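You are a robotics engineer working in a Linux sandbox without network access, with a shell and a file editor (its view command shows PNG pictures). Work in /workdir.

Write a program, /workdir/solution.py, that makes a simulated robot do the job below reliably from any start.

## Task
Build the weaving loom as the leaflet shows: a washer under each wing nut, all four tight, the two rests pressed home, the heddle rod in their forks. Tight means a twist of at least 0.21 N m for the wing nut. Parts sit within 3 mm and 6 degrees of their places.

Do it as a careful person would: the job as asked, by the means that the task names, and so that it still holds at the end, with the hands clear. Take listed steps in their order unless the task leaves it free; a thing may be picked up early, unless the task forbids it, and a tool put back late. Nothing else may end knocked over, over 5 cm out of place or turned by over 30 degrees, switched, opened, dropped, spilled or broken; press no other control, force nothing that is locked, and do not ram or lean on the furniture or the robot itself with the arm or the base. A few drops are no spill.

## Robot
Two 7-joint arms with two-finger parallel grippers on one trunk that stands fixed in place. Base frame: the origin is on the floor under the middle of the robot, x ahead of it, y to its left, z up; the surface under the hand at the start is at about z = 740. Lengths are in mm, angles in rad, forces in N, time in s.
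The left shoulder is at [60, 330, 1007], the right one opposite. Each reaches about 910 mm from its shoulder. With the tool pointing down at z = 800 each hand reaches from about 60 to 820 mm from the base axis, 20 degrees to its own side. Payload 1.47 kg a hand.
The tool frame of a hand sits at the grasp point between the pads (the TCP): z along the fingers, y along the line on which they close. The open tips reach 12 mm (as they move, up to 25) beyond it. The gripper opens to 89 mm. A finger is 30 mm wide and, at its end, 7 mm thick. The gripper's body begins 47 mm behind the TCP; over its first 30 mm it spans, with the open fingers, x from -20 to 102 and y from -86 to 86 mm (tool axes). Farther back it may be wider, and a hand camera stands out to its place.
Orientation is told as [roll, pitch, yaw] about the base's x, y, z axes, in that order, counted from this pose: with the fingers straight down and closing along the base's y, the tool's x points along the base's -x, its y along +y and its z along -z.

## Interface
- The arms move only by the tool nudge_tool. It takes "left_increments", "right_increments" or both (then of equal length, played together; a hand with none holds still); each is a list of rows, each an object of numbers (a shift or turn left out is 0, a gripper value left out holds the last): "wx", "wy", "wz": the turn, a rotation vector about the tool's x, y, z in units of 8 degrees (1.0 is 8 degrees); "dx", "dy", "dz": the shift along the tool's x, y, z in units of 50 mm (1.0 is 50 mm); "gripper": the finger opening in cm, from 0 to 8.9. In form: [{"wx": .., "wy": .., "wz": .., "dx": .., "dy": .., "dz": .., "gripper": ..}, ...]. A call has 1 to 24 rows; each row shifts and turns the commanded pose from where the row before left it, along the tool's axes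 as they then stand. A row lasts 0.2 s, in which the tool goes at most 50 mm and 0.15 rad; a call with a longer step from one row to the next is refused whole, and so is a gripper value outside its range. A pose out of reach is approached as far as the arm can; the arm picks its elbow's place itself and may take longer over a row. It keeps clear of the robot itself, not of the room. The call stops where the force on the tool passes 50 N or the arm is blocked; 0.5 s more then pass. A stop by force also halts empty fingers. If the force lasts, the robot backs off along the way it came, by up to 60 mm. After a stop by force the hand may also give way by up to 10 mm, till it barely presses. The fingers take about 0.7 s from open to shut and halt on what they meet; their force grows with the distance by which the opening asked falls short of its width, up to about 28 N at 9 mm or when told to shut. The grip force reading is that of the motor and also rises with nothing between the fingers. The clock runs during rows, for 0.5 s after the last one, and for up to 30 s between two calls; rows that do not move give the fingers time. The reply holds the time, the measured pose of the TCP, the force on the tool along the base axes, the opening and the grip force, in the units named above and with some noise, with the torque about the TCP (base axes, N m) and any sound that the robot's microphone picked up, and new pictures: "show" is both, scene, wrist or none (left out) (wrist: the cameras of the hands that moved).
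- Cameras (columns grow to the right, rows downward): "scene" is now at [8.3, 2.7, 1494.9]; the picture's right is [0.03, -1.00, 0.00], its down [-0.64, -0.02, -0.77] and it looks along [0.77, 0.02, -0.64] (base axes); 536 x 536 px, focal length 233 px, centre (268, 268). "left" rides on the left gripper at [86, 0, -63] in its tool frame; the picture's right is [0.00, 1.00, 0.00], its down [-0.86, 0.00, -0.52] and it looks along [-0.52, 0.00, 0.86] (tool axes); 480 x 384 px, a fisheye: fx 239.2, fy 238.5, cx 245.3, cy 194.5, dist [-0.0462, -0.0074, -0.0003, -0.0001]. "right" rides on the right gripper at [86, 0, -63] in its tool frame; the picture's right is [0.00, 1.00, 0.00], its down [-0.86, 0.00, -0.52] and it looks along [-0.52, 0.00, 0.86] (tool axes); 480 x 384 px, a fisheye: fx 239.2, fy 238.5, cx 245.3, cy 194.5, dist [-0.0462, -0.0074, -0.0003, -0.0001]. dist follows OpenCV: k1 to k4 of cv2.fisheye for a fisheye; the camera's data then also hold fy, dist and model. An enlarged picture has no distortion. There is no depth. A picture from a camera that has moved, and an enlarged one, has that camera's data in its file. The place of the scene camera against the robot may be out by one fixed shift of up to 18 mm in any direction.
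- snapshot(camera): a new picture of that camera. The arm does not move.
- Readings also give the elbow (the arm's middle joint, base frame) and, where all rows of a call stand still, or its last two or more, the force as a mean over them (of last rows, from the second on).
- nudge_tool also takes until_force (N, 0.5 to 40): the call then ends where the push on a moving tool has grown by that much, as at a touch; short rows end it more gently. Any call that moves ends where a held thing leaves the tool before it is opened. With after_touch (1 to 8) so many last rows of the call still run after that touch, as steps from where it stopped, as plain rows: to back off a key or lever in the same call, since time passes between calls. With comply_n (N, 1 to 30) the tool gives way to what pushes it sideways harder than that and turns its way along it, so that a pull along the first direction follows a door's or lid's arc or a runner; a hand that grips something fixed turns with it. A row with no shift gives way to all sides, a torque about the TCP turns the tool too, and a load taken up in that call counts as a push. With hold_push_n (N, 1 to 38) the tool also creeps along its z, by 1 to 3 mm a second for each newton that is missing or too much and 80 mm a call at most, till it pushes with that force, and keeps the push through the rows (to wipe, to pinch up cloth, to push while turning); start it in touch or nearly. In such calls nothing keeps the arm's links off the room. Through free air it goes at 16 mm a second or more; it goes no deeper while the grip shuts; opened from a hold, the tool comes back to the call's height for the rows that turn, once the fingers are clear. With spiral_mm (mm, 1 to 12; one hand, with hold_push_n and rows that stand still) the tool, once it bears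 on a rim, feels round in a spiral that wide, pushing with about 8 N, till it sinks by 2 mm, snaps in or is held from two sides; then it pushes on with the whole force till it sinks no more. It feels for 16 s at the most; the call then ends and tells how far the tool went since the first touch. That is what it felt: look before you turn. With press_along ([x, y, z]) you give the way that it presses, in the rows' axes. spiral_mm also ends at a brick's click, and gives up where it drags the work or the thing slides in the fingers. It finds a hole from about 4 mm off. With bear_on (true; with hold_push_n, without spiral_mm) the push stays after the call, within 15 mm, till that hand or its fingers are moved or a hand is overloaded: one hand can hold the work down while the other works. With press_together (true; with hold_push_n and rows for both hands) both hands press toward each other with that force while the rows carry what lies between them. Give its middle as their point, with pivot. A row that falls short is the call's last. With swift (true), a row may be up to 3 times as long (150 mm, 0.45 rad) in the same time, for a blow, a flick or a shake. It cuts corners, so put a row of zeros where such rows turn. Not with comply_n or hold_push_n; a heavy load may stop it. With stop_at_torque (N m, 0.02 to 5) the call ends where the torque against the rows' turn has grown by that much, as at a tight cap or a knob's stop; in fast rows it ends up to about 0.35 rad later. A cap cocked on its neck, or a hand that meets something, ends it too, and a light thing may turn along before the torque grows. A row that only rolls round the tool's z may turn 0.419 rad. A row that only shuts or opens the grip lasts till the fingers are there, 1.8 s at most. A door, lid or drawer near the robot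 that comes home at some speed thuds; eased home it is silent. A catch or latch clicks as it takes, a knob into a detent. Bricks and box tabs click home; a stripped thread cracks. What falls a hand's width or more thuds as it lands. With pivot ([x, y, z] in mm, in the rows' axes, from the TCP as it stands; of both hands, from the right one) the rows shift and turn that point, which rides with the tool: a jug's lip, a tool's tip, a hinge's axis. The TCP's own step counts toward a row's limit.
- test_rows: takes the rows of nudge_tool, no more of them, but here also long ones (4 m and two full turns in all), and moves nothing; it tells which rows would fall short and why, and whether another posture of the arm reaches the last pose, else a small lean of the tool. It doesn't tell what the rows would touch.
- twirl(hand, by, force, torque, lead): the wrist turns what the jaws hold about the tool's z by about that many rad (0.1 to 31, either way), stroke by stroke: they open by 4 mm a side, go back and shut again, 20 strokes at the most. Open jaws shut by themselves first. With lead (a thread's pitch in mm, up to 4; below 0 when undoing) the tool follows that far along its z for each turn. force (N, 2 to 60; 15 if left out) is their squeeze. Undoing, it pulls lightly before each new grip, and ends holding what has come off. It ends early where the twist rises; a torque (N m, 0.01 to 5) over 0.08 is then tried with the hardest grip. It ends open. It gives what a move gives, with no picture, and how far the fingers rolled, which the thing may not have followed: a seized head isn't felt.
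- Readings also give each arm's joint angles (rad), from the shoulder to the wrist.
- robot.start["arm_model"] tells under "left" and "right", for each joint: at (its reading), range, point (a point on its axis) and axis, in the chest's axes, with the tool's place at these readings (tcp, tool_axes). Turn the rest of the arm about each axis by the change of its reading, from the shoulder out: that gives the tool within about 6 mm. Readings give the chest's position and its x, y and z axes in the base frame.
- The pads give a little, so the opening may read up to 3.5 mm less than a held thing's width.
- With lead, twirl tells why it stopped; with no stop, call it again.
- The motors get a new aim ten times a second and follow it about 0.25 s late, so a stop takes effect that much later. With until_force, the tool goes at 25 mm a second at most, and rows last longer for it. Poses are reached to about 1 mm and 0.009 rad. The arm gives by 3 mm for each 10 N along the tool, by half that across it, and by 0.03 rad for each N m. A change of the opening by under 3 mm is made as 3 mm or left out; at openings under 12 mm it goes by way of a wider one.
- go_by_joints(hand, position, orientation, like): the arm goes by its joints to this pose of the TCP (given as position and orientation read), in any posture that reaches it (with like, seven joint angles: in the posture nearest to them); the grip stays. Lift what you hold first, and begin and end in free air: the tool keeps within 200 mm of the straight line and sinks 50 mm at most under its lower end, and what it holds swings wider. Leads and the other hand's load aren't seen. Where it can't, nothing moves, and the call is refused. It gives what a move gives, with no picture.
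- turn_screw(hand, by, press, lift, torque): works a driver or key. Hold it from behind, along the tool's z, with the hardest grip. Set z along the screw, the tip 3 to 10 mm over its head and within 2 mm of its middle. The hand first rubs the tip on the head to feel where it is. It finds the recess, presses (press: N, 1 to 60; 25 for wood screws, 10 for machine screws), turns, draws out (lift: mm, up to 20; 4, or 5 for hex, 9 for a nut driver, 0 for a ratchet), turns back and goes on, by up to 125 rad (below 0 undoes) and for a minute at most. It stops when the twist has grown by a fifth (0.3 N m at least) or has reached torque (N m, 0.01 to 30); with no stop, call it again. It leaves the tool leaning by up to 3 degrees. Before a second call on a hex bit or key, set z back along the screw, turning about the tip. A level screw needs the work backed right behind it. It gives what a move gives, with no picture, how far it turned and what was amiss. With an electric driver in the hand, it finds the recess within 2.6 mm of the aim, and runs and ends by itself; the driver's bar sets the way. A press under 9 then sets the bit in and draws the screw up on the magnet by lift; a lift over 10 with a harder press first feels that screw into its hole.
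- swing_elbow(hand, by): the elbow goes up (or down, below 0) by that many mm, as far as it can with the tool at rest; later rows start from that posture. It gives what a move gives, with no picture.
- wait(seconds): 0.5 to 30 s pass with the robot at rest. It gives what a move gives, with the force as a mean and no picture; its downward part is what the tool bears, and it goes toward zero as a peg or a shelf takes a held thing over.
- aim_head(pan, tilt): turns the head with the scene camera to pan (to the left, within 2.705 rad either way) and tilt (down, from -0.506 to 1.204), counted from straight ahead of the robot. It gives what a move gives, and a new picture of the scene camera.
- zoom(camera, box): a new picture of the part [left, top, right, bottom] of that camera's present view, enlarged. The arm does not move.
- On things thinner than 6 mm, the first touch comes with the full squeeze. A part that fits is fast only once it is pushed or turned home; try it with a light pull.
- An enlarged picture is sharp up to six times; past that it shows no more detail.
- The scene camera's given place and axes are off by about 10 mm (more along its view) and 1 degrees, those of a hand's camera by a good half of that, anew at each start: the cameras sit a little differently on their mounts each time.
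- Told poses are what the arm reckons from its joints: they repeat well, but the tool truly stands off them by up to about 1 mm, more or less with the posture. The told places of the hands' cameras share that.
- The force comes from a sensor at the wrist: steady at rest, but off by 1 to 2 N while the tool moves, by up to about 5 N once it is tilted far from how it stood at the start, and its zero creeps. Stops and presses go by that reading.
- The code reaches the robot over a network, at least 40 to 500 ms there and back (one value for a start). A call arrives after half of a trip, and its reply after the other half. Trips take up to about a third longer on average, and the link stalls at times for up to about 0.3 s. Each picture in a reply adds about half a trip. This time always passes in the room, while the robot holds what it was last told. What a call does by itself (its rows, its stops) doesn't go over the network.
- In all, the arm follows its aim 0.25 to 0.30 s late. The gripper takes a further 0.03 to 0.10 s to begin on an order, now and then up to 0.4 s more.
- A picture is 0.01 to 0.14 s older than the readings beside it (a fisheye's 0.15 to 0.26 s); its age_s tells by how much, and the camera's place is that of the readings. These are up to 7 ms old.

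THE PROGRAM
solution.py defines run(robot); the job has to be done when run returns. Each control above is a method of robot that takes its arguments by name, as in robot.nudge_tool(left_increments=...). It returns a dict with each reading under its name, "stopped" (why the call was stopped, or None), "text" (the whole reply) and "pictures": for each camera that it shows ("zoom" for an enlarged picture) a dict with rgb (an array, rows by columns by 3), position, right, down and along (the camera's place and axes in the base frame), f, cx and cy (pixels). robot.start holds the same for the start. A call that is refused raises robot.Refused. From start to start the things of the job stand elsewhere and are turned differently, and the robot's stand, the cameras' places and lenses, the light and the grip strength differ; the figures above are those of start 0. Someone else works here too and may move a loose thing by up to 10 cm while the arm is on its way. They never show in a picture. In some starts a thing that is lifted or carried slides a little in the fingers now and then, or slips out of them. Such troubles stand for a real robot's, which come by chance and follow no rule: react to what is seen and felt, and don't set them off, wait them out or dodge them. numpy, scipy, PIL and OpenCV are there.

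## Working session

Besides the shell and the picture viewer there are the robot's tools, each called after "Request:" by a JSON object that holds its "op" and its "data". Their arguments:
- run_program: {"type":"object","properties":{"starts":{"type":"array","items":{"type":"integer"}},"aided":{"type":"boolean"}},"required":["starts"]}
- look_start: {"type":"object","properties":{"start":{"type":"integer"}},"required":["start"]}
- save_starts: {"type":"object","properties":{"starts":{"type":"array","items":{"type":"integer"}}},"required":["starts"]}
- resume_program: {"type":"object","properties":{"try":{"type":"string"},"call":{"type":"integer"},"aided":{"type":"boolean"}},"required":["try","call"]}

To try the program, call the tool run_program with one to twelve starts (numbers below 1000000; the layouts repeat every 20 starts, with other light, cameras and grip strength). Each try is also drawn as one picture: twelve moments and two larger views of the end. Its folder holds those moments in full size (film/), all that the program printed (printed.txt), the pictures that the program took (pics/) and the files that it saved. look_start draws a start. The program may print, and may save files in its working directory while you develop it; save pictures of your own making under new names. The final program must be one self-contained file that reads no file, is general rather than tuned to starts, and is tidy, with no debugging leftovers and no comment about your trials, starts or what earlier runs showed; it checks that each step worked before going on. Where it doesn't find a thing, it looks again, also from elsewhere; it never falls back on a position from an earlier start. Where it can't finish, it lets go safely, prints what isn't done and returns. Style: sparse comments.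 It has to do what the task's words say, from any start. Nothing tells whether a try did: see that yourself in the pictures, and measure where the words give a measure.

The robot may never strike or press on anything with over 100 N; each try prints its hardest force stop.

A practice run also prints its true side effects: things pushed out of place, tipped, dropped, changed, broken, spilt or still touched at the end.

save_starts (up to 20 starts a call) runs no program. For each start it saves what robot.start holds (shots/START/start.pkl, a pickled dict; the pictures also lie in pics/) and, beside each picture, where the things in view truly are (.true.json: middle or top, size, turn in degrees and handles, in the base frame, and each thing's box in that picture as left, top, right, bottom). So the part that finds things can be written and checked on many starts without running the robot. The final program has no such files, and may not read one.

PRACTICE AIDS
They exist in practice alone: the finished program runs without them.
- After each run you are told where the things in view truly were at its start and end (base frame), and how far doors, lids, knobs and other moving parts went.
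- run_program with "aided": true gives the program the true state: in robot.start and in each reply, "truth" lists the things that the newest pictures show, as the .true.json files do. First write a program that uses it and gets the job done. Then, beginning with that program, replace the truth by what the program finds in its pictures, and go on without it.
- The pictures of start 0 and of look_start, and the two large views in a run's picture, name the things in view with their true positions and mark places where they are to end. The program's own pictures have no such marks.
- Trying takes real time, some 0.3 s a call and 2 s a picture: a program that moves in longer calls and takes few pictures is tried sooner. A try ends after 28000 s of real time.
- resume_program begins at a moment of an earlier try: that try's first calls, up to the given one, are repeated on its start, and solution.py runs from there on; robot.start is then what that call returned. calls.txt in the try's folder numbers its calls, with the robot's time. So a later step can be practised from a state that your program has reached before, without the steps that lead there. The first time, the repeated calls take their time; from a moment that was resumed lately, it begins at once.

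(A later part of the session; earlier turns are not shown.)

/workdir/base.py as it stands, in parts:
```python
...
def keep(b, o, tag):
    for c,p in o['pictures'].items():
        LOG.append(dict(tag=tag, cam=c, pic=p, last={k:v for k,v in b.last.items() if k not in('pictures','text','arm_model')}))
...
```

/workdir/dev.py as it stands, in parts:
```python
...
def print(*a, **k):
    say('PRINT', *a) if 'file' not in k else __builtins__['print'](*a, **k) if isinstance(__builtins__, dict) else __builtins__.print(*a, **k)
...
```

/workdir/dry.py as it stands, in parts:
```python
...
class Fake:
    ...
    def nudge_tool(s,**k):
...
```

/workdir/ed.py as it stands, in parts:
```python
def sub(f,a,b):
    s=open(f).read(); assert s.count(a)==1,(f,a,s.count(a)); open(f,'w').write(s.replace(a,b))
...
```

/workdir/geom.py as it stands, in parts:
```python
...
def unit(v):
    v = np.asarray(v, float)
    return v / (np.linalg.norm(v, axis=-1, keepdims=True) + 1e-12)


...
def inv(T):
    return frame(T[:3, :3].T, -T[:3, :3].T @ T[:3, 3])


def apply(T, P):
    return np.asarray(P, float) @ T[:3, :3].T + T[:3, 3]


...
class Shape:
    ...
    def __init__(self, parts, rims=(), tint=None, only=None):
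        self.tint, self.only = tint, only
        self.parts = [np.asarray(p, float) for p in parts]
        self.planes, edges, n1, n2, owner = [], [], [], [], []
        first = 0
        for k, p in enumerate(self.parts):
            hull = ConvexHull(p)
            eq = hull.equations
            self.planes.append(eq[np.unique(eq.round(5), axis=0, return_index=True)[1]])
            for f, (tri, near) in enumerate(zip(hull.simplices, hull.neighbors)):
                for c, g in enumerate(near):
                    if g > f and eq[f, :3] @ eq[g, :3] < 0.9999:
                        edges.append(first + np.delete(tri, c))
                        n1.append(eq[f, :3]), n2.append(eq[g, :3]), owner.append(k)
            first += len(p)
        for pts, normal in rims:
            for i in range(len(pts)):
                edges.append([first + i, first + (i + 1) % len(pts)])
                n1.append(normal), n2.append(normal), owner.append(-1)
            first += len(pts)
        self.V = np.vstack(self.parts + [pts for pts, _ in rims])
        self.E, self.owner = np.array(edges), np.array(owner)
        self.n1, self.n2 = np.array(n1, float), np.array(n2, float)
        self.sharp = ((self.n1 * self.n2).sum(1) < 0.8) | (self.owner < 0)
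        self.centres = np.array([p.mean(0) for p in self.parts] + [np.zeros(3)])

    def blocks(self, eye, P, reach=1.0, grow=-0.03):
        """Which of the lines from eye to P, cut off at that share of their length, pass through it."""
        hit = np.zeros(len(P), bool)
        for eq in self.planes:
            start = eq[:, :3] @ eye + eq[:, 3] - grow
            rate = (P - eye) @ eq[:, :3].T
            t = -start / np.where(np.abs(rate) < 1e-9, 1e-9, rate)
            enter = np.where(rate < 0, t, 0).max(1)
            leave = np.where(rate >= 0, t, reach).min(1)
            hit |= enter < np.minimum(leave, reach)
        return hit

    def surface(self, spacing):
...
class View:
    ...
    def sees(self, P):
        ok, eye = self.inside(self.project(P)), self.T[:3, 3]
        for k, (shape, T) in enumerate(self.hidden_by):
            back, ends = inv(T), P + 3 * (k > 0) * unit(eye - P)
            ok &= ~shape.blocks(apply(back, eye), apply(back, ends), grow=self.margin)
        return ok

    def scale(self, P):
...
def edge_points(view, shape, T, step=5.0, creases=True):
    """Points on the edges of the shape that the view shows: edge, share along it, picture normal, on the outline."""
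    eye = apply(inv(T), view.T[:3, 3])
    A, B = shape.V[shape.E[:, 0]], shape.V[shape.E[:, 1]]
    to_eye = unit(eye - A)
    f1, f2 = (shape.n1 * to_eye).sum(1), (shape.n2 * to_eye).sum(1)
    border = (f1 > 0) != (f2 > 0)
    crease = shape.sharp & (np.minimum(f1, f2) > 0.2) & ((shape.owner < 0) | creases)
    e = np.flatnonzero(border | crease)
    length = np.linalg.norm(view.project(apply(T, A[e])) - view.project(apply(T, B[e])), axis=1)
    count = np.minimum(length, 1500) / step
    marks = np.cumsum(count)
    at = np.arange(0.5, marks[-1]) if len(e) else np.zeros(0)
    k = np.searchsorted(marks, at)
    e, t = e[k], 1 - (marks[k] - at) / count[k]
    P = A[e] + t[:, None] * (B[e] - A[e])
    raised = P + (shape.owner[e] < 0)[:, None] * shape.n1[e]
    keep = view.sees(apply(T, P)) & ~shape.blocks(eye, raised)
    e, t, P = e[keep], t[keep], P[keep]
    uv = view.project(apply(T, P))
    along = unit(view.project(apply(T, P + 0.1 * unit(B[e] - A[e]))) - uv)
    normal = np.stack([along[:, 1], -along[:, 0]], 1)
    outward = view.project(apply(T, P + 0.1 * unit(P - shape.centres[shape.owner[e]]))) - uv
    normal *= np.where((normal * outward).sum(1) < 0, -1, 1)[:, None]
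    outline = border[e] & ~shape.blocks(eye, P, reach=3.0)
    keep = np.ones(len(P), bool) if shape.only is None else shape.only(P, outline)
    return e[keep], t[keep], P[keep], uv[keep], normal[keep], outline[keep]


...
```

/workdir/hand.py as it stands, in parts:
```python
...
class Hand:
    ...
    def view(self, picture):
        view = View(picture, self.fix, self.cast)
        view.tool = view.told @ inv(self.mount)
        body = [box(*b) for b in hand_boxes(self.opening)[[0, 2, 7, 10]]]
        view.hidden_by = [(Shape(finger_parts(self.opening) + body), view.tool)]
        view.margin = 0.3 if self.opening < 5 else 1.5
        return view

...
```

```bash
cd /workdir; cat plan.py dev.py dry.py
```

```text
from hand import *
from collections import Counter, namedtuple
from itertools import islice, product

PAD_HALF, PAD_INSET = 14.5, 1.4
Carry = namedtuple('Carry', 'cost thing hand grip tool opening grasp goal release')


def both(*values):
    return (0.0,) + tuple(s * v for v in values for s in (1, -1))


def either_way(T):
    return [(0.0, T), (0.0, T @ HALF)]


def frames(R, places):
    T = np.tile(frame(R), (len(places), 1, 1))
    T[:, :3, 3] = places
    return T


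def distance(boxes, P):
    """The least distance, along an axis, of these points from these boxes."""
    return min([np.maximum(b[:, 0] - P, P - b[:, 1]).max(1).min() for b in boxes]) if len(P) else np.inf


class Grip:
    """A way to hold a kind: the pads close along axis on an anchor, which lies one of these margins inside them."""

    def __init__(self, axis, width, anchors, margins, pitches=(0.0,), rolls=(0.0,), floor=1.5, cost=0.0, slack=14):
        self.axis, self.width, self.floor, self.slack = axis, width, floor, slack
        self.anchors = np.array(anchors, float)
        self.turns = [(turn([0, p, 0]), turn([r, 0, 0]), cost + 1.6 * abs(p) + 8 * abs(r)) for p, r in product(pitches, rolls)]
        seats = np.array([(x, m) for m in margins for x in both(7.0, PAD_HALF - m)])
        self.seats = np.c_[seats[:, 0], np.zeros(len(seats)), tip_depth(width) - PAD_INSET - seats[:, 1]]
        self.seat_costs = 2 * (1 - seats[:, 1] / margins[0]) ** 2 + 0.6 * (seats[:, 0] / 12) ** 4
        tips = np.vstack([p[p[:, 2] > 0] for p in finger_parts(width)[:2]])
        tips = tips[np.abs(tips[:, 1]) > width / 2 + 3]
        body = np.vstack([box(*b) for b in hand_boxes(width + slack)[:4]])
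        self.lows = np.vstack([tips, body])
        self.heights = np.r_[np.full(len(tips), floor), np.full(len(body), 5.0)]

    def poses(self, T):
        """Costs, tool poses, and those poses square to the thing, as it sits once the pads have closed."""
        anchors = apply(T, self.anchors)[:, None]
        costs = (np.linalg.norm(self.anchors - self.anchors[0], axis=1)[:, None] / 40 + self.seat_costs).ravel()
        for sign, (pitch, roll, cost) in product((1, -1), self.turns):
            y = sign * T[:3, :3] @ self.axis
            z = unit(y[2] * y - UP)
            square = np.stack([np.cross(y, z), y, z], 1) @ pitch
            if abs(y[2]) < 0.7 and abs((square @ roll)[2, 1]) < 0.6:
                yield (costs + cost,) + tuple(frames(R, (anchors - self.seats @ R.T).reshape(-1, 3)) for R in (square @ roll, square))


def bar_grip(width, height, margins):
    return Grip(Y, width, [(x, 0, height) for x in both(25, 50, 70)], margins, both(0.15, 0.3, 0.45), both(0.1, 0.2, 0.3))


LEANS = both(0.15, 0.3, 0.45, 0.6, 0.75, 0.9, 1.05, 1.17)
NUT_WINGS = Grip(Y, 2.5, [(0, 0, 14.5)], [3.8])
GRIPS = {
    rail: [bar_grip(32, 10, [5.5, 3, 1])],
    beam: [bar_grip(30, 8, [4.5, 2, 0.5])],
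    rod: [bar_grip(22, 0, [6.5, 4.5, 3])],
    washer: [Grip(Y, 18.06, [(0, 0, 0.8)], [3.0, 2.3], both(0.12, 0.25, 0.38, 0.5))],
    nut: [Grip(X, 31.8, [(0, 0, NUT_TIP)], [4, 3, 2.5, 2.1, 1.7], LEANS, both(0.1, 0.2), floor=-0.2, slack=9)],
    rest: [Grip(X, 40, [(0, 0, z) for z in (24, 16, 31)], [7, 5, 4, 3], LEANS, both(0.15), floor=0.8),
           Grip(Y, 16, [(0, 0, 17)], [7, 4], LEANS, cost=0.3),
           Grip(UP, 50, [(0, 0, 13)], [5, 3], both(0.2), cost=3.0)],
}
LYING = {nut: turn([np.radians(116), 0, 0]), rest: turn([np.pi / 2, 0, 0])}


class Planner:
    def __init__(self, bench, hands):
        self.bench, self.hands = bench, hands
        self.failed = []

    def clear_of_room(self, grip, tools):
        clear = (tools[:, 2, 2] < -0.22) & ((tools[:, 2, :3] @ grip.lows.T - grip.heights).min(1) + tools[:, 2, 3] >= TABLE_Z)
        P = grip.lows @ tools[clear, :3, :3].transpose(0, 2, 1) + tools[clear, None, :3, 3]
        clear[clear] = ((P[..., 2] - self.bench.ground(P, 1.5) >= grip.heights) & (P[..., 0] < self.bench.wall)).all(1)
        return clear

    def crowding(self, grip, tool, own, others):
        """A cost for how little room the hand has there, and the opening that suits it; None if it has no room."""
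        back = inv(tool)
        own, others = apply(back, own), apply(back, others)
        others = others[(np.abs(others - [35, 0, -50]) < [80, 90, 110]).all(1)]
        for slack, cost in ((grip.slack, 0.0), (8, 0.3), (5.5, 1.0)):
            boxes = hand_boxes(grip.width + slack)
            fingers = boxes[[5, 6, 8, 9]]
            fingers[0, 1, 0], fingers[2, 1, 1] = grip.width / 2, -grip.width / 2
            fingers[[0, 2], 2, 1] = tip_depth(grip.width)
            near = min(distance(fingers, others), distance(boxes[[0, 1, 2, 3, 4, 7, 10]], np.vstack([own, others])) - 3)
            if near > (3.0 if slack > 6 else 0.8):
                return cost + 0.3 * max(3 - near, 0), grip.width + slack
        return None

    def strain(self, hand, tool, load=None):
        """A cost for how hard the pose is on the arm; None if it is out of reach or the arm would touch something."""
        q = hand.arm.posture(tool) if hand.arm.slack(tool) > 7 else None
        if q is None:
            return None
        centres, radii = hand.arm.balls(q)
        centres += tool[:3, 3] - hand.arm.forward(q)[0][:3, 3]
        room = min((centres[:, 2] - radii - self.bench.ground(centres, 40)).min(), (self.bench.wall - centres[:, 0] - radii).min())
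        low = centres[:, 2] - radii < SWING_Z
        if low.any():
            room = min([room] + [(t.gap(centres[low]) - radii[low]).min() for t in self.bench.things if t is not load]
                       + [(600 - np.abs(centres[low, 1] - self.bench.board[1, 3]) - radii[low]).min()])
        if room < 12:
            return None
        tried = sum(h is hand and angle_of(T[:3, :3].T @ tool[:3, :3]) < 0.2 and np.linalg.norm((T - tool)[:3, 3]) < 15 for h, T in self.failed)
        return (max(25 - hand.arm.slack(tool), 0) / 25 + max(abs(q[6]) - 2.4, 0) + max(30 - room, 0) / 30
                + 0.05 * np.abs(q - LIKED).sum() + 1.2 * tried)

    def surroundings(self, thing, place):
        return np.vstack([t.points for t in self.bench.near(place, 260, [thing])] + [np.zeros((1, 3))])

    def carries(self, thing, T, goals, grips, hands=None, limit=np.inf):
        """The cheapest way to take the thing at T and bring it to one of the (cost, pose) goals with one grip."""
        picks = []
        for grip in grips if goals else ():
            for costs, tools, squares in grip.poses(T):
                picks += [(costs[k], grip, tools[k], squares[k]) for k in np.flatnonzero(self.clear_of_room(grip, tools))]
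        points = thing.kind.points[::3]
        others = self.surroundings(thing, T[:3, 3])
        goal_costs, poses = np.array([g[0] for g in goals]), np.array([g[1] for g in goals])
        around, best = {}, None
        for cost, grip, tool, square in sorted(picks, key=lambda p: p[0]):
            if cost + goal_costs.min() >= limit - 0.5:
                break
            ends = poses @ inv(T) @ square
            end_costs = goal_costs + 0.5 * np.arccos(np.clip(-ends[:, 2, 2], -1, 1))
            ks = np.flatnonzero(self.clear_of_room(grip, ends) & (cost + end_costs < limit))
            room = self.crowding(grip, tool, apply(T, points), others) if len(ks) else None
            for hand in (hands or self.hands) if room else ():
                near = ks[hand.arm.slack(ends[ks]) > 7]
                strain = self.strain(hand, tool) if len(near) else None
                if strain is None:
                    continue
                there = inv(hand.aim) @ tool
                so_far = cost + room[0] + strain + 0.5 * (angle_of(there[:3, :3]) > 0.3 or np.linalg.norm(there[:3, 3]) > 120)
                for k in near[np.argsort(end_costs[near])]:
                    if so_far + end_costs[k] >= limit - 0.2:
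                        break
                    strain = self.strain(hand, ends[k], thing)
                    if strain is not None and so_far + end_costs[k] + strain < limit:
                        if k not in around:
                            around[k] = self.surroundings(thing, poses[k][:3, 3])
                        release = self.crowding(grip, ends[k], apply(poses[k], points), around[k])
                        total = so_far + end_costs[k] + strain + release[0] if release else np.inf
                        if total < limit:
                            best, limit = Carry(total, thing, hand, grip, tool, room[1], inv(square) @ T, poses[k], release[1]), total
        return best

    def laid(self, kind, R, place):
        """The pose with these axes that has the middle over the place and the lowest point on the ground."""
        T = frame(R, np.r_[place[:2], 0] - R @ kind.middle)
        return lifted(T, self.bench.ground(place) - apply(T, kind.shape.V)[:, 2].min())

    def free_places(self, count, thing=None):
        """Bare places on the table before the board, the handiest first."""
        long = thing is not None and thing.kind.radius > 60
        places = apply(self.bench.board, grid([-235, -275, -315, -355], np.arange(-400, 401, 50.0), 0).reshape(-1, 3))
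        reach = np.linspace(-1, 1, 15)[:, None] * Y * (thing.kind.radius if long else 30)
        others = [t for t in self.bench.things if t is not thing or not long]
        handy = [440, thing.middle[1] if long else 0]
        free = []
        for p in sorted(places, key=lambda p: np.linalg.norm(p[:2] - handy)):
            if (len(free) < count and p[0] > 310 and all(np.linalg.norm(p - other) > 70 for other in free)
                    and min(t.gap(p + reach).min() for t in others) > (45 if long else 60)):
                free.append(p)
        return free

    def resting_poses(self, thing, count):
        """Poses on bare places in which the thing lies steadily."""
        if thing.kind is washer:
            places = [apply(self.bench.board, [x, STRIP_Y, 8]) for x in np.arange(-120, 61, 30.0)]
            return [frame(self.bench.board[:3, :3], p) for p in places
                    if np.linalg.norm(thing.middle - p) > 20 and all(t.gap(p)[0] > 18 for t in self.bench.all(washer) if t is not thing)]
        if thing.kind in LYING:
            turns = [rz(a) @ LYING[thing.kind] for a in np.arange(8) * np.pi / 4]
        else:
            turns = [rz(np.pi / 2)]
        return [self.laid(thing.kind, R, p) for p in self.free_places(count, thing) for R in turns]

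    def resting_goals(self, thing):
        return [goal for T in self.resting_poses(thing, 3) for goal in either_way(T)]

    def upright_goals(self):
        """Poses on a bare place from which a wing nut that is let go comes to stand on its foot."""
        return [(2 * tilt ** 2, self.laid(nut, rz(yaw) @ turn([tilt, 0, 0]), p)) for p in self.free_places(5)
                for yaw in np.arange(12) * np.pi / 6 for tilt in both(0.3, 0.45, 0.56, 0.65, 0.72)]

    def cheapest(self, things, goals_of, grips, limit=np.inf):
        best = None
        for thing in things:
            best = self.carries(thing, thing.T, goals_of(thing), grips, limit=best.cost if best else limit) or best
        return best

    def first_carry(self, things, goals, grips):
        """A carry of one of the things to a goal, else to a place from which one is possible; and whether it is the former."""
        def stops(thing):
            found = []
            for T in self.resting_poses(thing, 3):
                onward = self.carries(thing, T, goals, grips, limit=7) if len(found) < 12 else None
                found += [(onward.cost + 1.5, T @ way) for way in (np.eye(4), HALF)] if onward else []
            return found

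        direct = self.cheapest(things, lambda thing: goals, grips, 9)
        if direct and direct.cost < 5.5:
            return direct, True
        stop = self.cheapest(things, stops, GRIPS[things[0].kind], direct.cost if direct else 14)
        return (stop, False) if stop else (direct, True)

    def has_room(self, thing, T):
        """Whether the hand could come straight down around the thing at T."""
        grip, own, others = GRIPS[thing.kind][0], apply(T, thing.kind.points[::3]), self.surroundings(thing, T[:3, 3])
        return any(self.crowding(grip, tool, own, others) for _, tools, _ in islice(grip.poses(T), 1)
                   for tool in tools[self.clear_of_room(grip, tools)])

    def slides(self, thing):
        """Cost, direction and length of the slides that would bring the thing into the open."""
        points, others = thing.points[::3], self.bench.near(thing.middle, 110, [thing])
        for yaw, length in product(np.arange(16) * np.pi / 8, (20, 40, 60)):
            d = rz(yaw) @ X
            gaps = [min([t.gap(points + s * d).min() for t in others] + [25]) for s in np.linspace(0, length, 7)]
            after = points + length * d
            outside = (np.abs(apply(inv(self.bench.board), after)[:, :2]) - [180, 440]).max(1)
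            if min(gaps) > min(gaps[0], 1) - 1.5 and after[:, 0].max() < self.bench.wall - 40 and (outside.max() < -5 or outside.min() > 8):
                ends = (self.laid(thing.kind, rz(a) @ thing.T[:3, :3], thing.middle + length * d) for a in both(0.5))
                yield length / 40 + d[0] / 3 - gaps[-1] / 10 - 1.5 * sum(self.has_room(thing, T) for T in ends), d, length

    def push(self, things):
        """The cost, thing, hand and ends of the best stroke by which the shut fingers push a thing into the open."""
        boxes, sole, best = hand_boxes(0), box((-16, 16), (-7, 7), (0,)), None
        slides = sorted(((*slide, thing) for thing in things for slide in self.slides(thing)), key=lambda s: s[0])
        for (cost, d, length, thing), quarter, aside in product(slides, range(4), both(5, 10)):
            cost += abs(aside) / (20, 10)[quarter % 2 == 0] + 0.3 * (quarter % 2 == 0)
            if best and cost > best[0] - 0.3:
                continue
            R = pointing(np.arctan2(d[1], d[0]) + quarter * np.pi / 2)
            line = thing.middle + aside * np.cross(UP, d) + np.arange(-70, length + 1, 2.0)[:, None] * d
            floor = self.bench.ground((line[15:, None] + sole @ R.T).reshape(-1, 3), 2).max()
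            tools = frames(R, line * [1, 1, 0] + (floor + 1.5 + tip_depth(0)) * UP)
            touch = next((k for k, T in enumerate(tools) if distance(boxes, apply(inv(T), thing.points[::3])) < 0), 0)
            stroke, others = tools[touch - 3:touch + length // 2 + 1], self.surroundings(thing, thing.middle)
            if touch < 3 or min(distance(boxes, apply(inv(T), others)) for T in stroke[::4]) < 2:
                continue
            for hand in self.hands:
                strains = [self.strain(hand, T) for T in stroke[[0, -1]]]
                if None not in strains and (best is None or cost + max(strains) < best[0]):
                    best = cost + max(strains), thing, hand, stroke[0], stroke[-1]
        return best
import pickle, os, time, traceback, functools, sys, io
np.set_printoptions(precision=2, suppress=True, linewidth=200)
< truncated lines 260-278 >
...) if a.size < 10 else '..'
    if isinstance(a, tuple): return '(' + ' '.join(map(brief, a)) + ')'
    if isinstance(a, (list, View, dict)): return '..'
    if isinstance(a, float): return f'{a:.2f}'
    return str(a) if not hasattr(a, '__dict__') else ''
def rep(h, tag=''):
    say(tag, h.pose[:3,3], 'aim', (h.aim-h.pose)[:3,3].round(1), 'w', h.opening, 'F', h.reading('wrist_force'), 'M', h.reading('ft_torque')[2], 'J7', h.joints[6])
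def trace(cls, name, after=None, quiet=False):
    f = getattr(cls, name)
    @functools.wraps(f)
    def g(self, *a, **k):
        if not quiet: say(name, *map(brief, a)); D.depth += 1
        t = time.process_time()
        try: r = f(self, *a, **k)
        finally: D.depth -= not quiet
        if after: after(self, r, *a, **k)
        elif quiet: say(name, *map(brief, a), '->', brief(r), f'{time.process_time()-t:.1f}s')
        return r
    setattr(cls, name, g)
def world():
    return [(t.kind.name, t.T.copy(), t.built and (t.slot, t.offset, t.fast)) for t in D.job.bench.things] if D.job and D.job.bench else []
def _zoomed(h, v, *a):
    v.id = D.views; D.views += 1
    pickle.dump(dict(tag='view', id=v.id, hand=h.name, jpg=cv2.imencode('.png', v.rgb)[1], T=v.T, told=v.told, f=v.f, c=v.c, k=v.k, cast=v.cast, tool=v.tool, opening=h.opening, time=now(), world=world()), _PKL); _PKL.flush()
def keep_world(tag):
    pickle.dump(dict(tag='world', why=tag, id=D.views, world=world(), fix={h.name:(h.fix,h.cast,h.mount) for h in D.job.hands}), _PKL); _PKL.flush()
trace(Hand, 'zoom', _zoomed, True)
def _called(h, r, control, **k):
    extra = [l for l in h.state['text'].split('\n') if not _re.match(r'(time_s|left_|right_|chest|head pan|\w+ joints allow|stopped in)', l) and l.strip() and not _re.search(r'stops so far|^hardest', l)]
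    if r or extra: say('  !', control, r, '|', ' '.join(extra)[:260], 'q', h.joints.round(1).tolist() if 'lean' in str(r) or 'block' in str(r) else '')
    if 'hold_push_n' in k or 'stop_at_torque' in k or D.verbose: rep(h, '   ' + ' '.join(f'{a}={b}' for a, b in k.items() if 'incr' not in a))
trace(Hand, 'call', _called, True)
for n in ('survey','study','clasp','put','put_aside','put_back','push','make_room','find_frame'):
    if hasattr(Loom, n): trace(Loom, n)
trace(Planner, 'first_carry', None, True)
trace(Loom, 'audit', lambda s, r: say('audit', [brief(t) for t in r], 'built', len(s.built()), (apply(inv(s.site), s.stud_tops()) - CORNERS)[2:, :2].round(1).tolist() if s.mounted(rail, 0) and s.mounted(rail, 1) else ''), True)
trace(Loom, 'lower', lambda s, r, h, g, *a, **k: say('lower', f'{r:.2f}', 'miss', (h.pose-g)[:2,3], 'F', h.reading('wrist_force'), 'w', h.opening), True)
trace(Hand, 'grip', lambda h, r, o: say('grip', round(o,1), h.opening) if h.opening > o + 1.5 or o < 9 and h.opening < 5 else None, True)
def _fit(b, r, views, thing, *a, **k): D.met = r[1]; D.best = max(D.best, r[1])
trace(Bench, 'fit', _fit, True)
def _best(b, r, *a, **k): D.met = r[1]
trace(Bench, 'best_pose', _best, True); trace(Bench, 'held_pose', _best, True)
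def wrap_measure(name):
    f = getattr(Loom, name)
    def g(self, hand, *a):
        thing = a[0] if a else hand.load
        before = thing.T.copy() if a else hand.grasp.copy(); v = D.views
        try: return f(self, hand, *a)
        finally:
            new = thing.T if a else hand.grasp
            say(name, f'v{v}', hand.name[0], brief(thing) if a else f'w {hand.opening} ' + pose_text(new), 'd', six(inv(before) @ new).round(1), f'met {D.met:.2f}'); keep_world(name)
    setattr(Loom, name, g)
wrap_measure('inspect'); wrap_measure('regard')
def _studied(s, r, thing):
    keep_world('study'); say('  ', f'v{D.views-2}', f'met {D.met:.2f}', *[brief(t) for t in s.bench.all(thing.kind) if np.linalg.norm(t.middle - thing.middle) < 2 * thing.kind.radius])
trace(Loom, 'study', _studied, True)
def _refit(self, views, point, *a):
    before = self.site
    try: return _refit0(self, views, point, *a)
    finally: say('refit', f'v{D.views-len(views)}', (apply(self.site @ inv(before), point) - point).round(1), f'{np.degrees(yaw_of(self.site @ inv(before))):.1f} met {D.fitmet:.2f}'); keep_world('refit')
_refit0 = Loom.refit; Loom.refit = _refit
def print(*a, **k):
    say('PRINT', *a) if 'file' not in k else __builtins__['print'](*a, **k) if isinstance(__builtins__, dict) else __builtins__.print(*a, **k)
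def _stock(s, r, views):
    keep_world('stock'); say('stock', 'board', six(s.bench.board), *[six(h.fix) for h in s.hands])
    for t in s.bench.things[1:]:
        if t.kind is not washer or len(s.bench.all(washer)) < 4: say('   ', brief(t), t.built)
trace(Loom, 'take_stock', _stock, True)
def _gauged(s, r, views, kind, slot):
    if r is None and not s.mounted(kind, slot) and D.best < 0.35: return
    say('gauge', f'v{views[0].id}', kind.name, slot, f'met {D.best:.2f}', None if r is None else (r - s.place(kind, slot))[:3, 3].round(1)); keep_world('gauge')
_gauge0 = Loom.gauge
def _gauge(s, *a):
    D.best = 0; r = _gauge0(s, *a); _gauged(s, r, *a); return r
Loom.gauge = _gauge
def _step(name):
    f = getattr(Loom, name)
    def g(s, *a):
        if D.depth_step == 0: say('STEP', name, *map(brief, a))
        D.depth_step += 1
        try: r = f(s, *a)
        finally: D.depth_step -= 1
        if D.depth_step == 0:
            save(D.calls)
            if name in ('start_nut', 'screw_on', 'press_rest', 'put_rest', 'put_rod') and D.truth: truth(s.busy[0], 'nut|rail|beam|rest|rod', 300)
        return r
    setattr(Loom, name, g)
D.depth_step = 0
for n in ('begin','lay_rail','check','slide_rail','lay_beam','put_washer','start_nut','screw_on','put_rest','press_rest','put_rod'): _step(n)
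_fitf = fit
def fit(*a, **k):
    r = _fitf(*a, **k); D.fitmet = r[1]; return r
class Counting:
    def __init__(self, robot): self.__dict__['robot'] = robot
    def __getattr__(self, n):
        a = getattr(self.robot, n)
        if n in ('start', 'Refused'): return a
        def g(**k):
            D.calls += 1
            if now() > D.limit: raise RuntimeError('dev time limit')
            r = a(**k)
            if r.get('truth'): D.truth = r['truth']
            return r
        return g
def truth(h, word, within=150):
    ts = D.truth if isinstance(D.truth, list) else D.truth.get('things', [])
    say('   TRUTH', *[f"{t['name'].split()[-1]} {t['centre']} y{t['yaw']} t{t['tilt']};" for t in ts if _re.search(word, t['name']) and np.linalg.norm(h.pose[:2, 3] - t['centre'][:2]) < (25 if 'nut' in t['name'] else within)])
def save(tag):
    j = D.job; path = os.path.abspath(f'state_{tag}.pkl')
    pickle.dump(dict(calls=D.calls, things=[(t.kind.name, t.T, t.built, t.studied, t.slot, t.offset, t.fast) for t in j.bench.things],
        hands=[dict(mount=h.mount, fix=h.fix, cast=h.cast, aim=h.aim, grasp=h.grasp, load=j.bench.things.index(h.load) if h.load else None, lens=h.lens.__dict__) for h in j.hands],
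        busy=[h.name for h in j.busy], state={k: v for k, v in j.state.items() if k != 'pictures'}, extra={k: v for k, v in j.__dict__.items() if k not in ('robot','state','hands','busy','bench','planner','carry')}), open(path, 'wb'))
    say('SAVED', tag)
def restore(robot, path):
    d = pickle.load(open(path, 'rb')); j = Loom.__new__(Loom); j.__dict__.update(d['extra']); j.robot = robot; j.carry = None
    j.state = d['state']; j.state.update({k: v for k, v in robot.start.items() if k != 'pictures'})
    kinds = {k.name: k for k in (rail, beam, rod, washer, nut, rest, holders)}
    j.bench = Bench.__new__(Bench); j.bench.things = []
    for k, T, b, s, slot, offset, fast in d['things']:
        t = Thing(kinds[k], T, b); t.offset, t.fast = offset, fast; t.studied = s; t.slot = slot; j.bench.things.append(t)
    j.bench.holders = j.bench.things[0]; j.hands = []
    for name, hd in zip(('left', 'right'), d['hands']):
        h = Hand.__new__(Hand); h.robot, h.state, h.name, h.side = robot, j.state, name, 1 if name == 'left' else -1
        h.arm = Arm(j.state['arm_model'][name], j.state['chest position']); h.__dict__.update(hd); h.rested = False; h.lens = View.__new__(View); h.lens.__dict__.update(hd['lens'])
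        h.load = None if hd['load'] is None else j.bench.things[hd['load']]; j.hands.append(h)
    j.busy = [h for h in j.hands if h.name in d['busy']]; j.planner = Planner(j.bench, j.hands); D.calls = d['calls']; D.job = j
    return j
def run(robot):
    try: main(Counting(robot))
    except Exception: say(traceback.format_exc()); sys.stdout.write(traceback.format_exc()[-300:])
    say('END real', round(time.time() - D.t0), 'cpu', round(time.process_time()))
import os,sys,pickle,json,time
os.makedirs('tmp/dry',exist_ok=True); src=open('solution.py').read(); root=os.getcwd(); os.chdir('tmp/dry'); exec(compile(src,root+'/solution.py','exec')); os.chdir(root)
def truths(n):
    out=[]
    for m in [n%20]+[k for k in (20,21,40,1007) if k%20==n%20]:
      for cam in ('scene','right','left'):
        for a in json.load(open(f'shots/{m}/pics/000_{cam}.true.json'))['things']:
            if not any(b['name']==a['name'] and np.linalg.norm(np.subtract(a['centre'],b['centre']))<6 for b in out): out.append(a)
    return out
def true_world(n):
    tr=truths(n); r=[a for a in tr if a['name']=='heddle rod'][0]
    b=Bench.__new__(Bench); b.holders=Thing(holders,frame(p=[r['centre'][0]+10,r['centre'][1]+187,749.]),True); b.things=[b.holders]
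    for a in tr:
        k={'loom rail':rail,'warp beam':beam,'heddle rod':rod,'wing nut':nut,'heddle rest':rest}.get(a['name'])
        if k:
            R=rz(np.radians(a['yaw']+180))@turn([-np.radians(a['tilt']),0,0]); R=np.eye(3) if k is rod else R; t=Thing(k,frame(R,a['centre']-R@k.middle))
            h=b.height_over_support(t,())
            if abs(h)<1.5: t.T=lifted(t.T,-h)
            b.things.append(t)
    b.things+=[Thing(washer,b.board@frame(p=[x,STRIP_Y,8])) for x in (-120,-60,0,60)]
    if n<10 and os.path.exists(f'runs/016_start12{n}/state_studied.pkl'):
        b.things=[t for t in b.things if t.kind is not nut]+[Thing(nut,T) for k,T,*_ in pickle.load(open(f'runs/016_start12{n}/state_studied.pkl','rb'))['things'] if k=='wing nut']
    for x in (-150,105,50):
        if len(b.all(nut))<4: b.things.append(Thing(nut,Planner(b,[]).laid(nut,LYING[nut],apply(b.board,[x,-300,0]))))
    return b
class Fake:
    class Refused(Exception): pass
    def __init__(s,n):
        s.start=pickle.load(open(f'shots/{n}/start.pkl','rb')); s.st=dict(s.start); s.t=0; s.strokes=0; s.twist=0; s.worst=99
        s.arm={h:Arm(s.start['arm_model'][h],s.start['chest position']) for h in ('left','right')}
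        s.q={h:np.array(s.st[h+'_joint angles']) for h in s.arm}; s.aim={h:s.arm[h].forward(s.q[h])[0] for h in s.arm}
        for h in s.arm: s.tell(h)
        s.start=dict(s.st)
    def tell(s,h,stopped=None,text=''):
        T=s.arm[h].forward(s.q[h])[0]
        s.st.update({h+'_position':T[:3,3],h+'_orientation':Rot.from_matrix(T[:3,:3]@DOWN).as_euler('xyz'),h+'_joint angles':s.q[h],h+'_ft_torque':[0,0,s.twist],'time_s':s.t,'stopped':stopped,'text':text})
        return dict(s.st)
    def check(s,h):
        if D.job and D.job.bench:
            c,r=s.arm[h].balls(s.q[h]); low=c[:,2]-r<SWING_Z
            if low.any():
                g=min([(t.gap(c[low])-r[low]).min() for t in D.job.bench.things if t is not D.job.hands[h=='right'].load]+[(c[:,2]-r-D.job.bench.ground(c)).min()])
                if g<3: say('ARM NEAR',round(g))
    def nudge_tool(s,**k):
        h='left' if 'left_increments' in k else 'right'; rows=k[h+'_increments']; text=''; stopped=None; s.t+=0.8
        assert 1<=len(rows)<=24
        for r in rows:
            d=np.array([r.get(a,0) for a in ('dx','dy','dz')])*50; w=np.array([r.get(a,0) for a in ('wx','wy','wz')])*np.radians(8); s.t+=0.2
            if np.linalg.norm(d)>50 or np.linalg.norm(w)>(0.419 if not d.any() and not w[:2].any() else 0.15): raise s.Refused(f'long row {r}')
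            s.aim[h]=s.aim[h]@frame(turn(w),d); q=s.arm[h].solve(s.aim[h],s.q[h])
            if q is None: text='out of reach '+str(s.q[h].round(1)); s.aim[h]=s.arm[h].forward(s.q[h])[0]; break
            s.q[h]=q
            if abs(w[2]-0.04)<1e-3 and not d.any(): s.twist+=0.1
            if 'gripper' in r:
                o=r['gripper']*10; s.twist=0; s.t+=0.6
                if getattr(D,'width',0) and o<D.width: o=D.width
                s.st[h+'_gripper_width']=o
        s.check(h)
        if 'stop_at_torque' in k and abs(w[2])<0.11: stopped='torque'
        return s.tell(h,stopped,text)
    def go_by_joints(s,hand,position,orientation,like):
        a,b=s.q[hand],np.array(like); p=np.array([s.arm[hand].forward(q)[0][:3,3] for q in np.linspace(a,b,30)])
        t=np.clip((p-p[0])@(p[-1]-p[0])/max((p[-1]-p[0])@(p[-1]-p[0]),1e-6),0,1); dev=np.linalg.norm(p-p[0]-t[:,None]*(p[-1]-p[0]),axis=1).max()
        if dev>190 or min(p[0,2],p[-1,2])-p[:,2].min()>45: say('REFUSED',dev); raise s.Refused('far')
        for q in np.linspace(a,b,8): s.q[hand]=q; s.check(hand)
        s.aim[hand]=s.arm[hand].forward(b)[0]; s.t+=1.5+np.abs(a-b).max()*1.2; D.jumps=getattr(D,'jumps',0)+1; return s.tell(hand)
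def blank(h,*a):
    v=copy(h.lens); v.tool=h.pose; v.T=h.pose@h.mount; return v
Hand.zoom=blank
Bench.fit=lambda s,views,thing,*a,**k:(thing.T,1.0)
def bp(s,views,kind,middle,skip=(),guess=None,held=False,**k):
    t=Thing(kind,guess)
    if kind is nut and not held and guess[2,2]>0.68: t.T=D.job.planner.laid(nut,rz(yaw_of(guess)),t.middle)
    return t,1.0
Bench.best_pose=bp
Bench.search=lambda s,views,kind,n,*a:(s.things.extend(D.group),D.group)[1]
_st=Loom.study
def study(s,thing):
    D.group=[t for t in s.bench.all(thing.kind,built=False) if not t.studied and np.linalg.norm(t.middle-thing.middle)<2*thing.kind.radius]; _st(s,thing)
Loom.study=study
def fit(place,spread,*a,**k): place(np.zeros(len(spread))); return np.zeros(len(spread)),1.0
def agreement(*a): return 1.0
_cl=Loom.clasp
def clasp(s,c):
    D.width=c.grip.width
    try: return _cl(s,c)
    finally: D.width=0
Loom.clasp=clasp
Loom.survey=lambda s:None
_pf=Loom.push
def push(s,t,*a):
    T=t.T; _pf(s,t,*a); say('pushed',brief(t),(t.T-T)[:2,3].round())
    if t.kind in LYING: t.T=s.planner.laid(t.kind,rz(yaw_of(t.T))@LYING[t.kind],t.middle)
Loom.push=push
def save(k): pass
def keep_world(k): pass
def prepare(s): s.bench=true_world(D.n); s.planner=Planner(s.bench,s.hands); s.busy=list(s.hands); [setattr(h,'aim',h.pose) for h in s.hands]
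Loom.prepare=prepare
if __name__=='__main__':
  for n in eval(sys.argv[1]):
    D.n=n; D.jumps=0; _LOG=open(f'tmp/dry/{n}.log','w'); t=time.process_time(); f=Fake(n)
    try: main(f)
    except Exception: sys.stdout.write(traceback.format_exc()[-900:])
    L=open(f'tmp/dry/{n}.log').read()
    sys.stdout.write(f"\n{n}: t {f.t:.0f} cpu {time.process_time()-t:.0f} jumps {D.jumps} "+' '.join(f'{w}:{L.count(w)}' for w in ('clasp','pushed','put_aside','PRINT','REFUSED','ARM NEAR','out of reach') if L.count(w)))
```

```bash
cd /workdir; cat t_prof.py; sed -n 1,24p dev.py; cat ed.py; cat t_refit.py
```

```text
from t_refit import *
import cProfile,pstats
run='runs/021_start147'; V,W=views_of(run); L=open(run+'/dev.log').read().split('\n')
l=[l for l in L if 'measure_rails ->' in l][0]
t=float(l.split()[0]); ids=[i for i in V if V[i]['time']<=t+0.05][-4:]; views=[getview(V[i]) for i in ids]
j=loom_of(V[ids[0]]['world']); print(views[0].size)
cProfile.run('j.refit(views,j.site[:3,3],4,200)','tmp/prof'); pstats.Stats('tmp/prof').sort_stats('cumtime').print_stats(14)
import pickle, os, time, traceback, functools, sys, io
np.set_printoptions(precision=2, suppress=True, linewidth=200)
_LOG = open('dev.log', 'w')
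_PKL = open('log.pkl', 'wb')
class D: limit = 1700; verbose = False; met = fitmet = best = 0; truth = []; job = None; calls = 0; views = 0; depth = 0; t0 = time.time()
def now(): return D.job.state['time_s'] if D.job else 0
def say(*a):
    print(f'{now():6.1f} #{D.calls}' + ' ' * D.depth, *a, file=_LOG, flush=True)
import re as _re
START = int(_re.search(r'start(\d+)', os.getcwd()).group(1)) if _re.search(r'start(\d+)', os.getcwd()) else -1
def six(T):
    return np.r_[T[:3,3], Rot.from_matrix(T[:3,:3]).as_rotvec()*100]
def pose_text(T):
    return f'{T[:3,3].round(1)} yaw {np.degrees(np.arctan2(T[1,0],T[0,0])):.1f} tilt {np.degrees(np.arccos(np.clip(T[2,2],-1,1))):.1f}'
def brief(a):
    if isinstance(a, Thing): return f'<{a.kind.name} {pose_text(a.T)}>'
    if isinstance(a, (Hand, Kind)): return a.name
    if isinstance(a, Carry):
        e = a.goal @ inv(a.grasp); lean = lambda T: np.degrees(np.arcsin(T[2,0])).round()
        return f'<{a.thing.middle.round()} {a.hand.name} c{a.cost:.1f} w{a.grip.width:.0f}+{a.opening-a.grip.width:.0f} p{lean(a.tool):.0f}/r{np.degrees(np.arcsin(a.tool[2,1])):.0f}->p{lean(e):.0f} {a.goal[:3,3].round()}>'
    if isinstance(a, np.ndarray): return str(a[:3,3].round(1)) if a.shape == (4,4) else str(a.round(2).tolist()) if a.size < 10 else '..'
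    if isinstance(a, tuple): return '(' + ' '.join(map(brief, a)) + ')'
    if isinstance(a, (list, View, dict)): return '..'
    if isinstance(a, float): return f'{a:.2f}'
def sub(f,a,b):
    s=open(f).read(); assert s.count(a)==1,(f,a,s.count(a)); open(f,'w').write(s.replace(a,b))
def between(f,a,b,new):
    s=open(f).read(); i=s.index(a); j=s.index(b,i) if b else len(s); open(f,'w').write(s[:i]+new+s[j:])
from devview import *
from t_sight import sightings
import job,glob,time,re
from job import *
np.set_printoptions(precision=1,suppress=True,linewidth=200)
M=[0]
_f=job.fit
def f(*a,**k):
    r=_f(*a,**k); M.append(round(r[1],2)); return r
job.fit=f
def loom_of(world):
    j=Loom.__new__(Loom); j.bench=b=bench_of(world); j.site=np.eye(4)
    for t,(k,T,bu) in zip(b.things,world): t.built=bool(bu)
    for k,t in enumerate(sorted(b.all(rail,built=True),key=lambda t:-t.middle[0])): t.slot=k
    for t in j.built():
        if t.kind is not rail: j.mount(t,min(range(t.kind.count),key=lambda s:np.linalg.norm((j.place(t.kind,s)-t.T)[:3,3])))
    j.follow_rails([j.mounted(rail,s).T for s in (0,1)]); return j
B=[0]
_g=Bench.fit
def g(*a,**k):
    r=_g(*a,**k); B.append(r[1]); return r
Bench.fit=g
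def gm(j,views,kind,slot):
    B[:]=[0]; T=j.gauge(views,kind,slot); return T,round(max(B),2)
if __name__=='__main__':
  for run in sorted(glob.glob('runs/021_*')):
    V,W=views_of(run); out=[]
    for i,low,met in sightings(run)[:7]:
        if abs(V[i]['time']-V[i+1]['time'])<1.5: continue
        j=loom_of(V[i]['world']); c=np.linalg.norm(j.stud_tops()-V[i]['tool'][:3,3],axis=1).argmin(); top=j.stud_tops()[c]; views=[getview(V[i]),getview(V[i+1])]
        used=loom_of([w for w in W if w['id']>i+1][0]['world']).stud_tops()[c]; M[:]=[]
        try: j.refit(views,top)
        except Lost: pass
        out.append(f"{i}:{met}>{M} {views[1].tool[:2,:2].T@(j.stud_tops()[c]-used)[:2]} L{low:.0f} w{gm(j,views[1:],washer,c)[1]}")
    print(run[-3:],' | '.join(out))
```

```bash
cd /workdir; python3 t_prof.py | head -24 | cut -c1-140; python3 - <<'E'
from ed import *
sub('geom.py','''        hit = np.zeros(len(P), bool)
        for eq in self.planes:
            start = eq[:, :3] @ eye + eq[:, 3] - grow
            rate = (P - eye) @ eq[:, :3].T
            t = -start / np.where(np.abs(rate) < 1e-9, 1e-9, rate)
            enter = np.where(rate < 0, t, 0).max(1)
            leave = np.where(rate >= 0, t, reach).min(1)
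            hit |= enter < np.minimum(leave, reach)
        return hit
''','''        hit, towards = np.zeros(len(P), bool), self.centres[:-1] - eye
        close = (towards ** 2).sum(1) - (unit(P - eye) @ towards.T) ** 2 < (self.radii + 2 * abs(grow)) ** 2
        for k in np.flatnonzero(close.any(0)):
            eq, rays = self.planes[k], close[:, k]
            start = eq[:, :3] @ eye + eq[:, 3] - grow
            rate = (P[rays] - eye) @ eq[:, :3].T
            t = -start / np.where(np.abs(rate) < 1e-9, 1e-9, rate)
            enter = np.where(rate < 0, t, 0).max(1)
            leave = np.where(rate >= 0, t, reach).min(1)
            hit[rays] |= enter < np.minimum(leave, reach)
        return hit
''')
sub('geom.py','''        self.centres = np.array([p.mean(0) for p in self.parts] + [np.zeros(3)])
''','''        self.centres = np.array([p.mean(0) for p in self.parts] + [np.zeros(3)])
        self.radii = np.array([np.linalg.norm(p - p.mean(0), axis=1).max() for p in self.parts])
''')
sub('geom.py','''            back, ends = inv(T), P + 3 * (k > 0) * unit(eye - P)
            ok &= ~shape.blocks(apply(back, eye), apply(back, ends), grow=self.margin)
        return ok
''','''            back, ends = inv(T), P[ok] + 3 * (k > 0) * unit(eye - P[ok])
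            ok[ok] = ~shape.blocks(apply(back, eye), apply(back, ends), grow=self.margin)
        return ok
''')
sub('geom.py','''    keep = view.sees(apply(T, P)) & ~shape.blocks(eye, raised)
''','''    keep = view.sees(apply(T, P))
    keep[keep] = ~shape.blocks(eye, raised[keep])
''')
E
python3 t_prof.py | head -24 | cut -c1-140
```

```text
[480 480]
Mon Dec 28 06:43:55 2026    tmp/prof

         75246 function calls in 1.541 seconds

   Ordered by: cumulative time
   List reduced from 170 to 14 due to restriction <14>

   ncalls  tottime  percall  cumtime  percall filename:lineno(function)
        1    0.000    0.000    1.540    1.540 {built-in method builtins.exec}
        1    0.000    0.000    1.540    1.540 <string>:1(<module>)
        1    0.000    0.000    1.540    1.540 /workdir/job.py:58(refit)
        1    0.000    0.000    1.539    1.539 /workdir/t_refit.py:8(f)
        1    0.006    0.006    1.539    1.539 /workdir/geom.py:285(fit)
       64    0.032    0.000    1.411    0.022 /workdir/geom.py:220(edge_points)
      320    0.865    0.003    1.288    0.004 /workdir/geom.py:118(blocks)
       64    0.023    0.000    1.073    0.017 /workdir/geom.py:199(sees)
     4235    0.459    0.000    0.459    0.000 {method 'reduce' of 'numpy.ufunc' objects}
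     1360    0.001    0.000    0.212    0.000 {method 'min' of 'numpy.ndarray' objects}
     1391    0.002    0.000    0.210    0.000 {method 'max' of 'numpy.ndarray' objects}
       32    0.022    0.001    0.068    0.002 /workdir/geom.py:249(find_edges)

[480 480]
Mon Dec 28 06:43:56 2026    tmp/prof

         74014 function calls in 0.315 seconds

   Ordered by: cumulative time
   List reduced from 170 to 14 due to restriction <14>

   ncalls  tottime  percall  cumtime  percall filename:lineno(function)
        1    0.000    0.000    0.315    0.315 {built-in method builtins.exec}
        1    0.000    0.000    0.314    0.314 <string>:1(<module>)
        1    0.000    0.000    0.314    0.314 /workdir/job.py:58(refit)
        1    0.000    0.000    0.312    0.312 /workdir/t_refit.py:8(f)
        1    0.008    0.008    0.312    0.312 /workdir/geom.py:289(fit)
       64    0.032    0.000    0.128    0.002 /workdir/geom.py:223(edge_points)
       32    0.028    0.001    0.094    0.003 /workdir/geom.py:253(find_edges)
      104    0.003    0.000    0.072    0.001 /workdir/geom.py:313(misses)
     2859    0.055    0.000    0.055    0.000 {method 'reduce' of 'numpy.ufunc' objects}
      112    0.004    0.000    0.052    0.000 /workdir/job.py:73(place)
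       64    0.005    0.000    0.046    0.001 /workdir/geom.py:202(sees)
      113    0.003    0.000    0.039    0.000 /workdir/job.py:69(move)
      209    0.000    0.000    0.039    0.000 {method 'mean' of 'numpy.ndarray' objects}
```

```bash
cd /workdir; cat > solution.py <<'E'
def run(robot):
    r = robot.nudge_tool(left_increments=[{'wz': 0.3}] * 4, hold_push_n=4, stop_at_torque=0.07)
    print(r['stopped'], r['text'][:900])
    r = robot.nudge_tool(left_increments=[{'wz': 2.9}] * 4, hold_push_n=4, stop_at_torque=0.07)
    print(r['stopped'], r['text'][:400])
E
```

```text
(no output)
```

Request:
{"op": "run_program", "data": {"starts": [0]}}

```text
start 0: the program ran to its end; ended at 2 s after 2 calls; force stops 0; side effects: none; picture: runs/022_start0/film.png
truly, at the start (base frame, mm): loom rail middle [660.0, 229.0, 773.0], turned 11.0 degrees; warp beam middle [659.0, 385.0, 761.0], turned 0.0 degrees; warp beam middle [706.0, 442.0, 761.0], turned -179.0 degrees; steel washer middle [569.0, -125.0, 758.0], turned -90.0 degrees; steel washer middle [629.0, -125.0, 758.0], turned -90.0 degrees; steel washer middle [689.0, -125.0, 758.0], turned -90.0 degrees; heddle rod middle [679.0, -67.0, 760.0], turned -90.0 degrees; heddle rest middle [765.0, -305.0, 757.0], turned 50.0 degrees; heddle rest middle [793.0, -139.0, 757.0], turned -25.0 degrees; wing nut middle [741.0, -239.0, 755.0], turned -52.0 degrees; wing nut middle [627.0, -329.0, 748.0], turned -5.0 degrees; wing nut middle [691.0, -229.0, 754.0], turned 126.0 degrees; wing nut middle [738.0, -177.0, 754.0], turned -174.0 degrees; loom rail middle [594.0, 55.0, 773.0], turned 33.0 degrees; work board middle [689.0, 120.0, 751.0], turned -90.0 degrees
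truly, at the end (base frame, mm): loom rail middle [660.0, 229.0, 773.0], turned 11.0 degrees; warp beam middle [659.0, 385.0, 761.0], turned 0.0 degrees; warp beam middle [706.0, 442.0, 761.0], turned -179.0 degrees; steel washer middle [569.0, -125.0, 758.0], turned -90.0 degrees; steel washer middle [629.0, -125.0, 758.0], turned -90.0 degrees; steel washer middle [689.0, -125.0, 758.0], turned -90.0 degrees; heddle rod middle [679.0, -67.0, 760.0], turned -90.0 degrees; heddle rest middle [765.0, -305.0, 757.0], turned 50.0 degrees; heddle rest middle [793.0, -139.0, 757.0], turned -25.0 degrees; wing nut middle [741.0, -239.0, 755.0], turned -52.0 degrees; wing nut middle [627.0, -329.0, 748.0], turned -5.0 degrees; wing nut middle [691.0, -229.0, 754.0], turned 126.0 degrees; wing nut middle [738.0, -177.0, 754.0], turned -174.0 degrees; loom rail middle [594.0, 55.0, 773.0], turned 33.0 degrees; work board middle [689.0, 120.0, 751.0], turned -90.0 degrees
None time_s: 1.4
left_position: [439.1, 146.7, 1052.6]
left_orientation: [-0.004, 0.002, -0.164]
left_wrist_force: [0.1, -0.1, 0.2]
left_ft_torque: [0.0, 0.02, -0.01]
left_gripper_width: 88.8
left_grip_force: 0.0
left_joint angles: [0.719, -0.204, -0.243, 2.005, -0.047, 1.335, -2.815]
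left_elbow: [61.0, 346.0, 1303.9]
right_position: [483.7, -226.1, 1000.2]
right_orientation: [0.002, 0.0, -0.002]
right_wrist_force: [0.0, 0.0, 0.0]
right_ft_torque: [0.0, 0.0, 0.0]
right_gripper_width: 88.8
right_grip_force: 0.1
right_joint angles: [1.609, -0.438, -1.192, 2.07, -0.424, 1.271, -2.553]
right_elbow: [113.0, -434.9, 1280.8]
left joints allow a turn about the tool's z of: [0.175, -5.934]
chest position: [-0.1, -0.1, 1007.0]
chest axes: [[1.0, 0.0, 0.0], [0.0, 1.0, 0.0], [0.0, 0.0, 1.0]]
head pan, tilt: [0.026, 0.698]
None time_s: 2.3
left_position: [439.0, 146.2, 1051.5]
left_orientation: [-0.003, 0.0, -0.419]
left_wrist_force: [0.0, -0.2, 0.1]
left_ft_torque: [0.02, 0.01, 0.01]
left_gripper_width: 88.8
left_grip_force: 0.0
left_joint angles: [0.738, -0.204, -0.26, 2.009, -0.051, 1.332, -3.065]
left_elbow: [62.1, 347.0, 1304.0]
left hand out of reach, approached as far as the arm can: row 1 (row 1: joint 7 at its e
```

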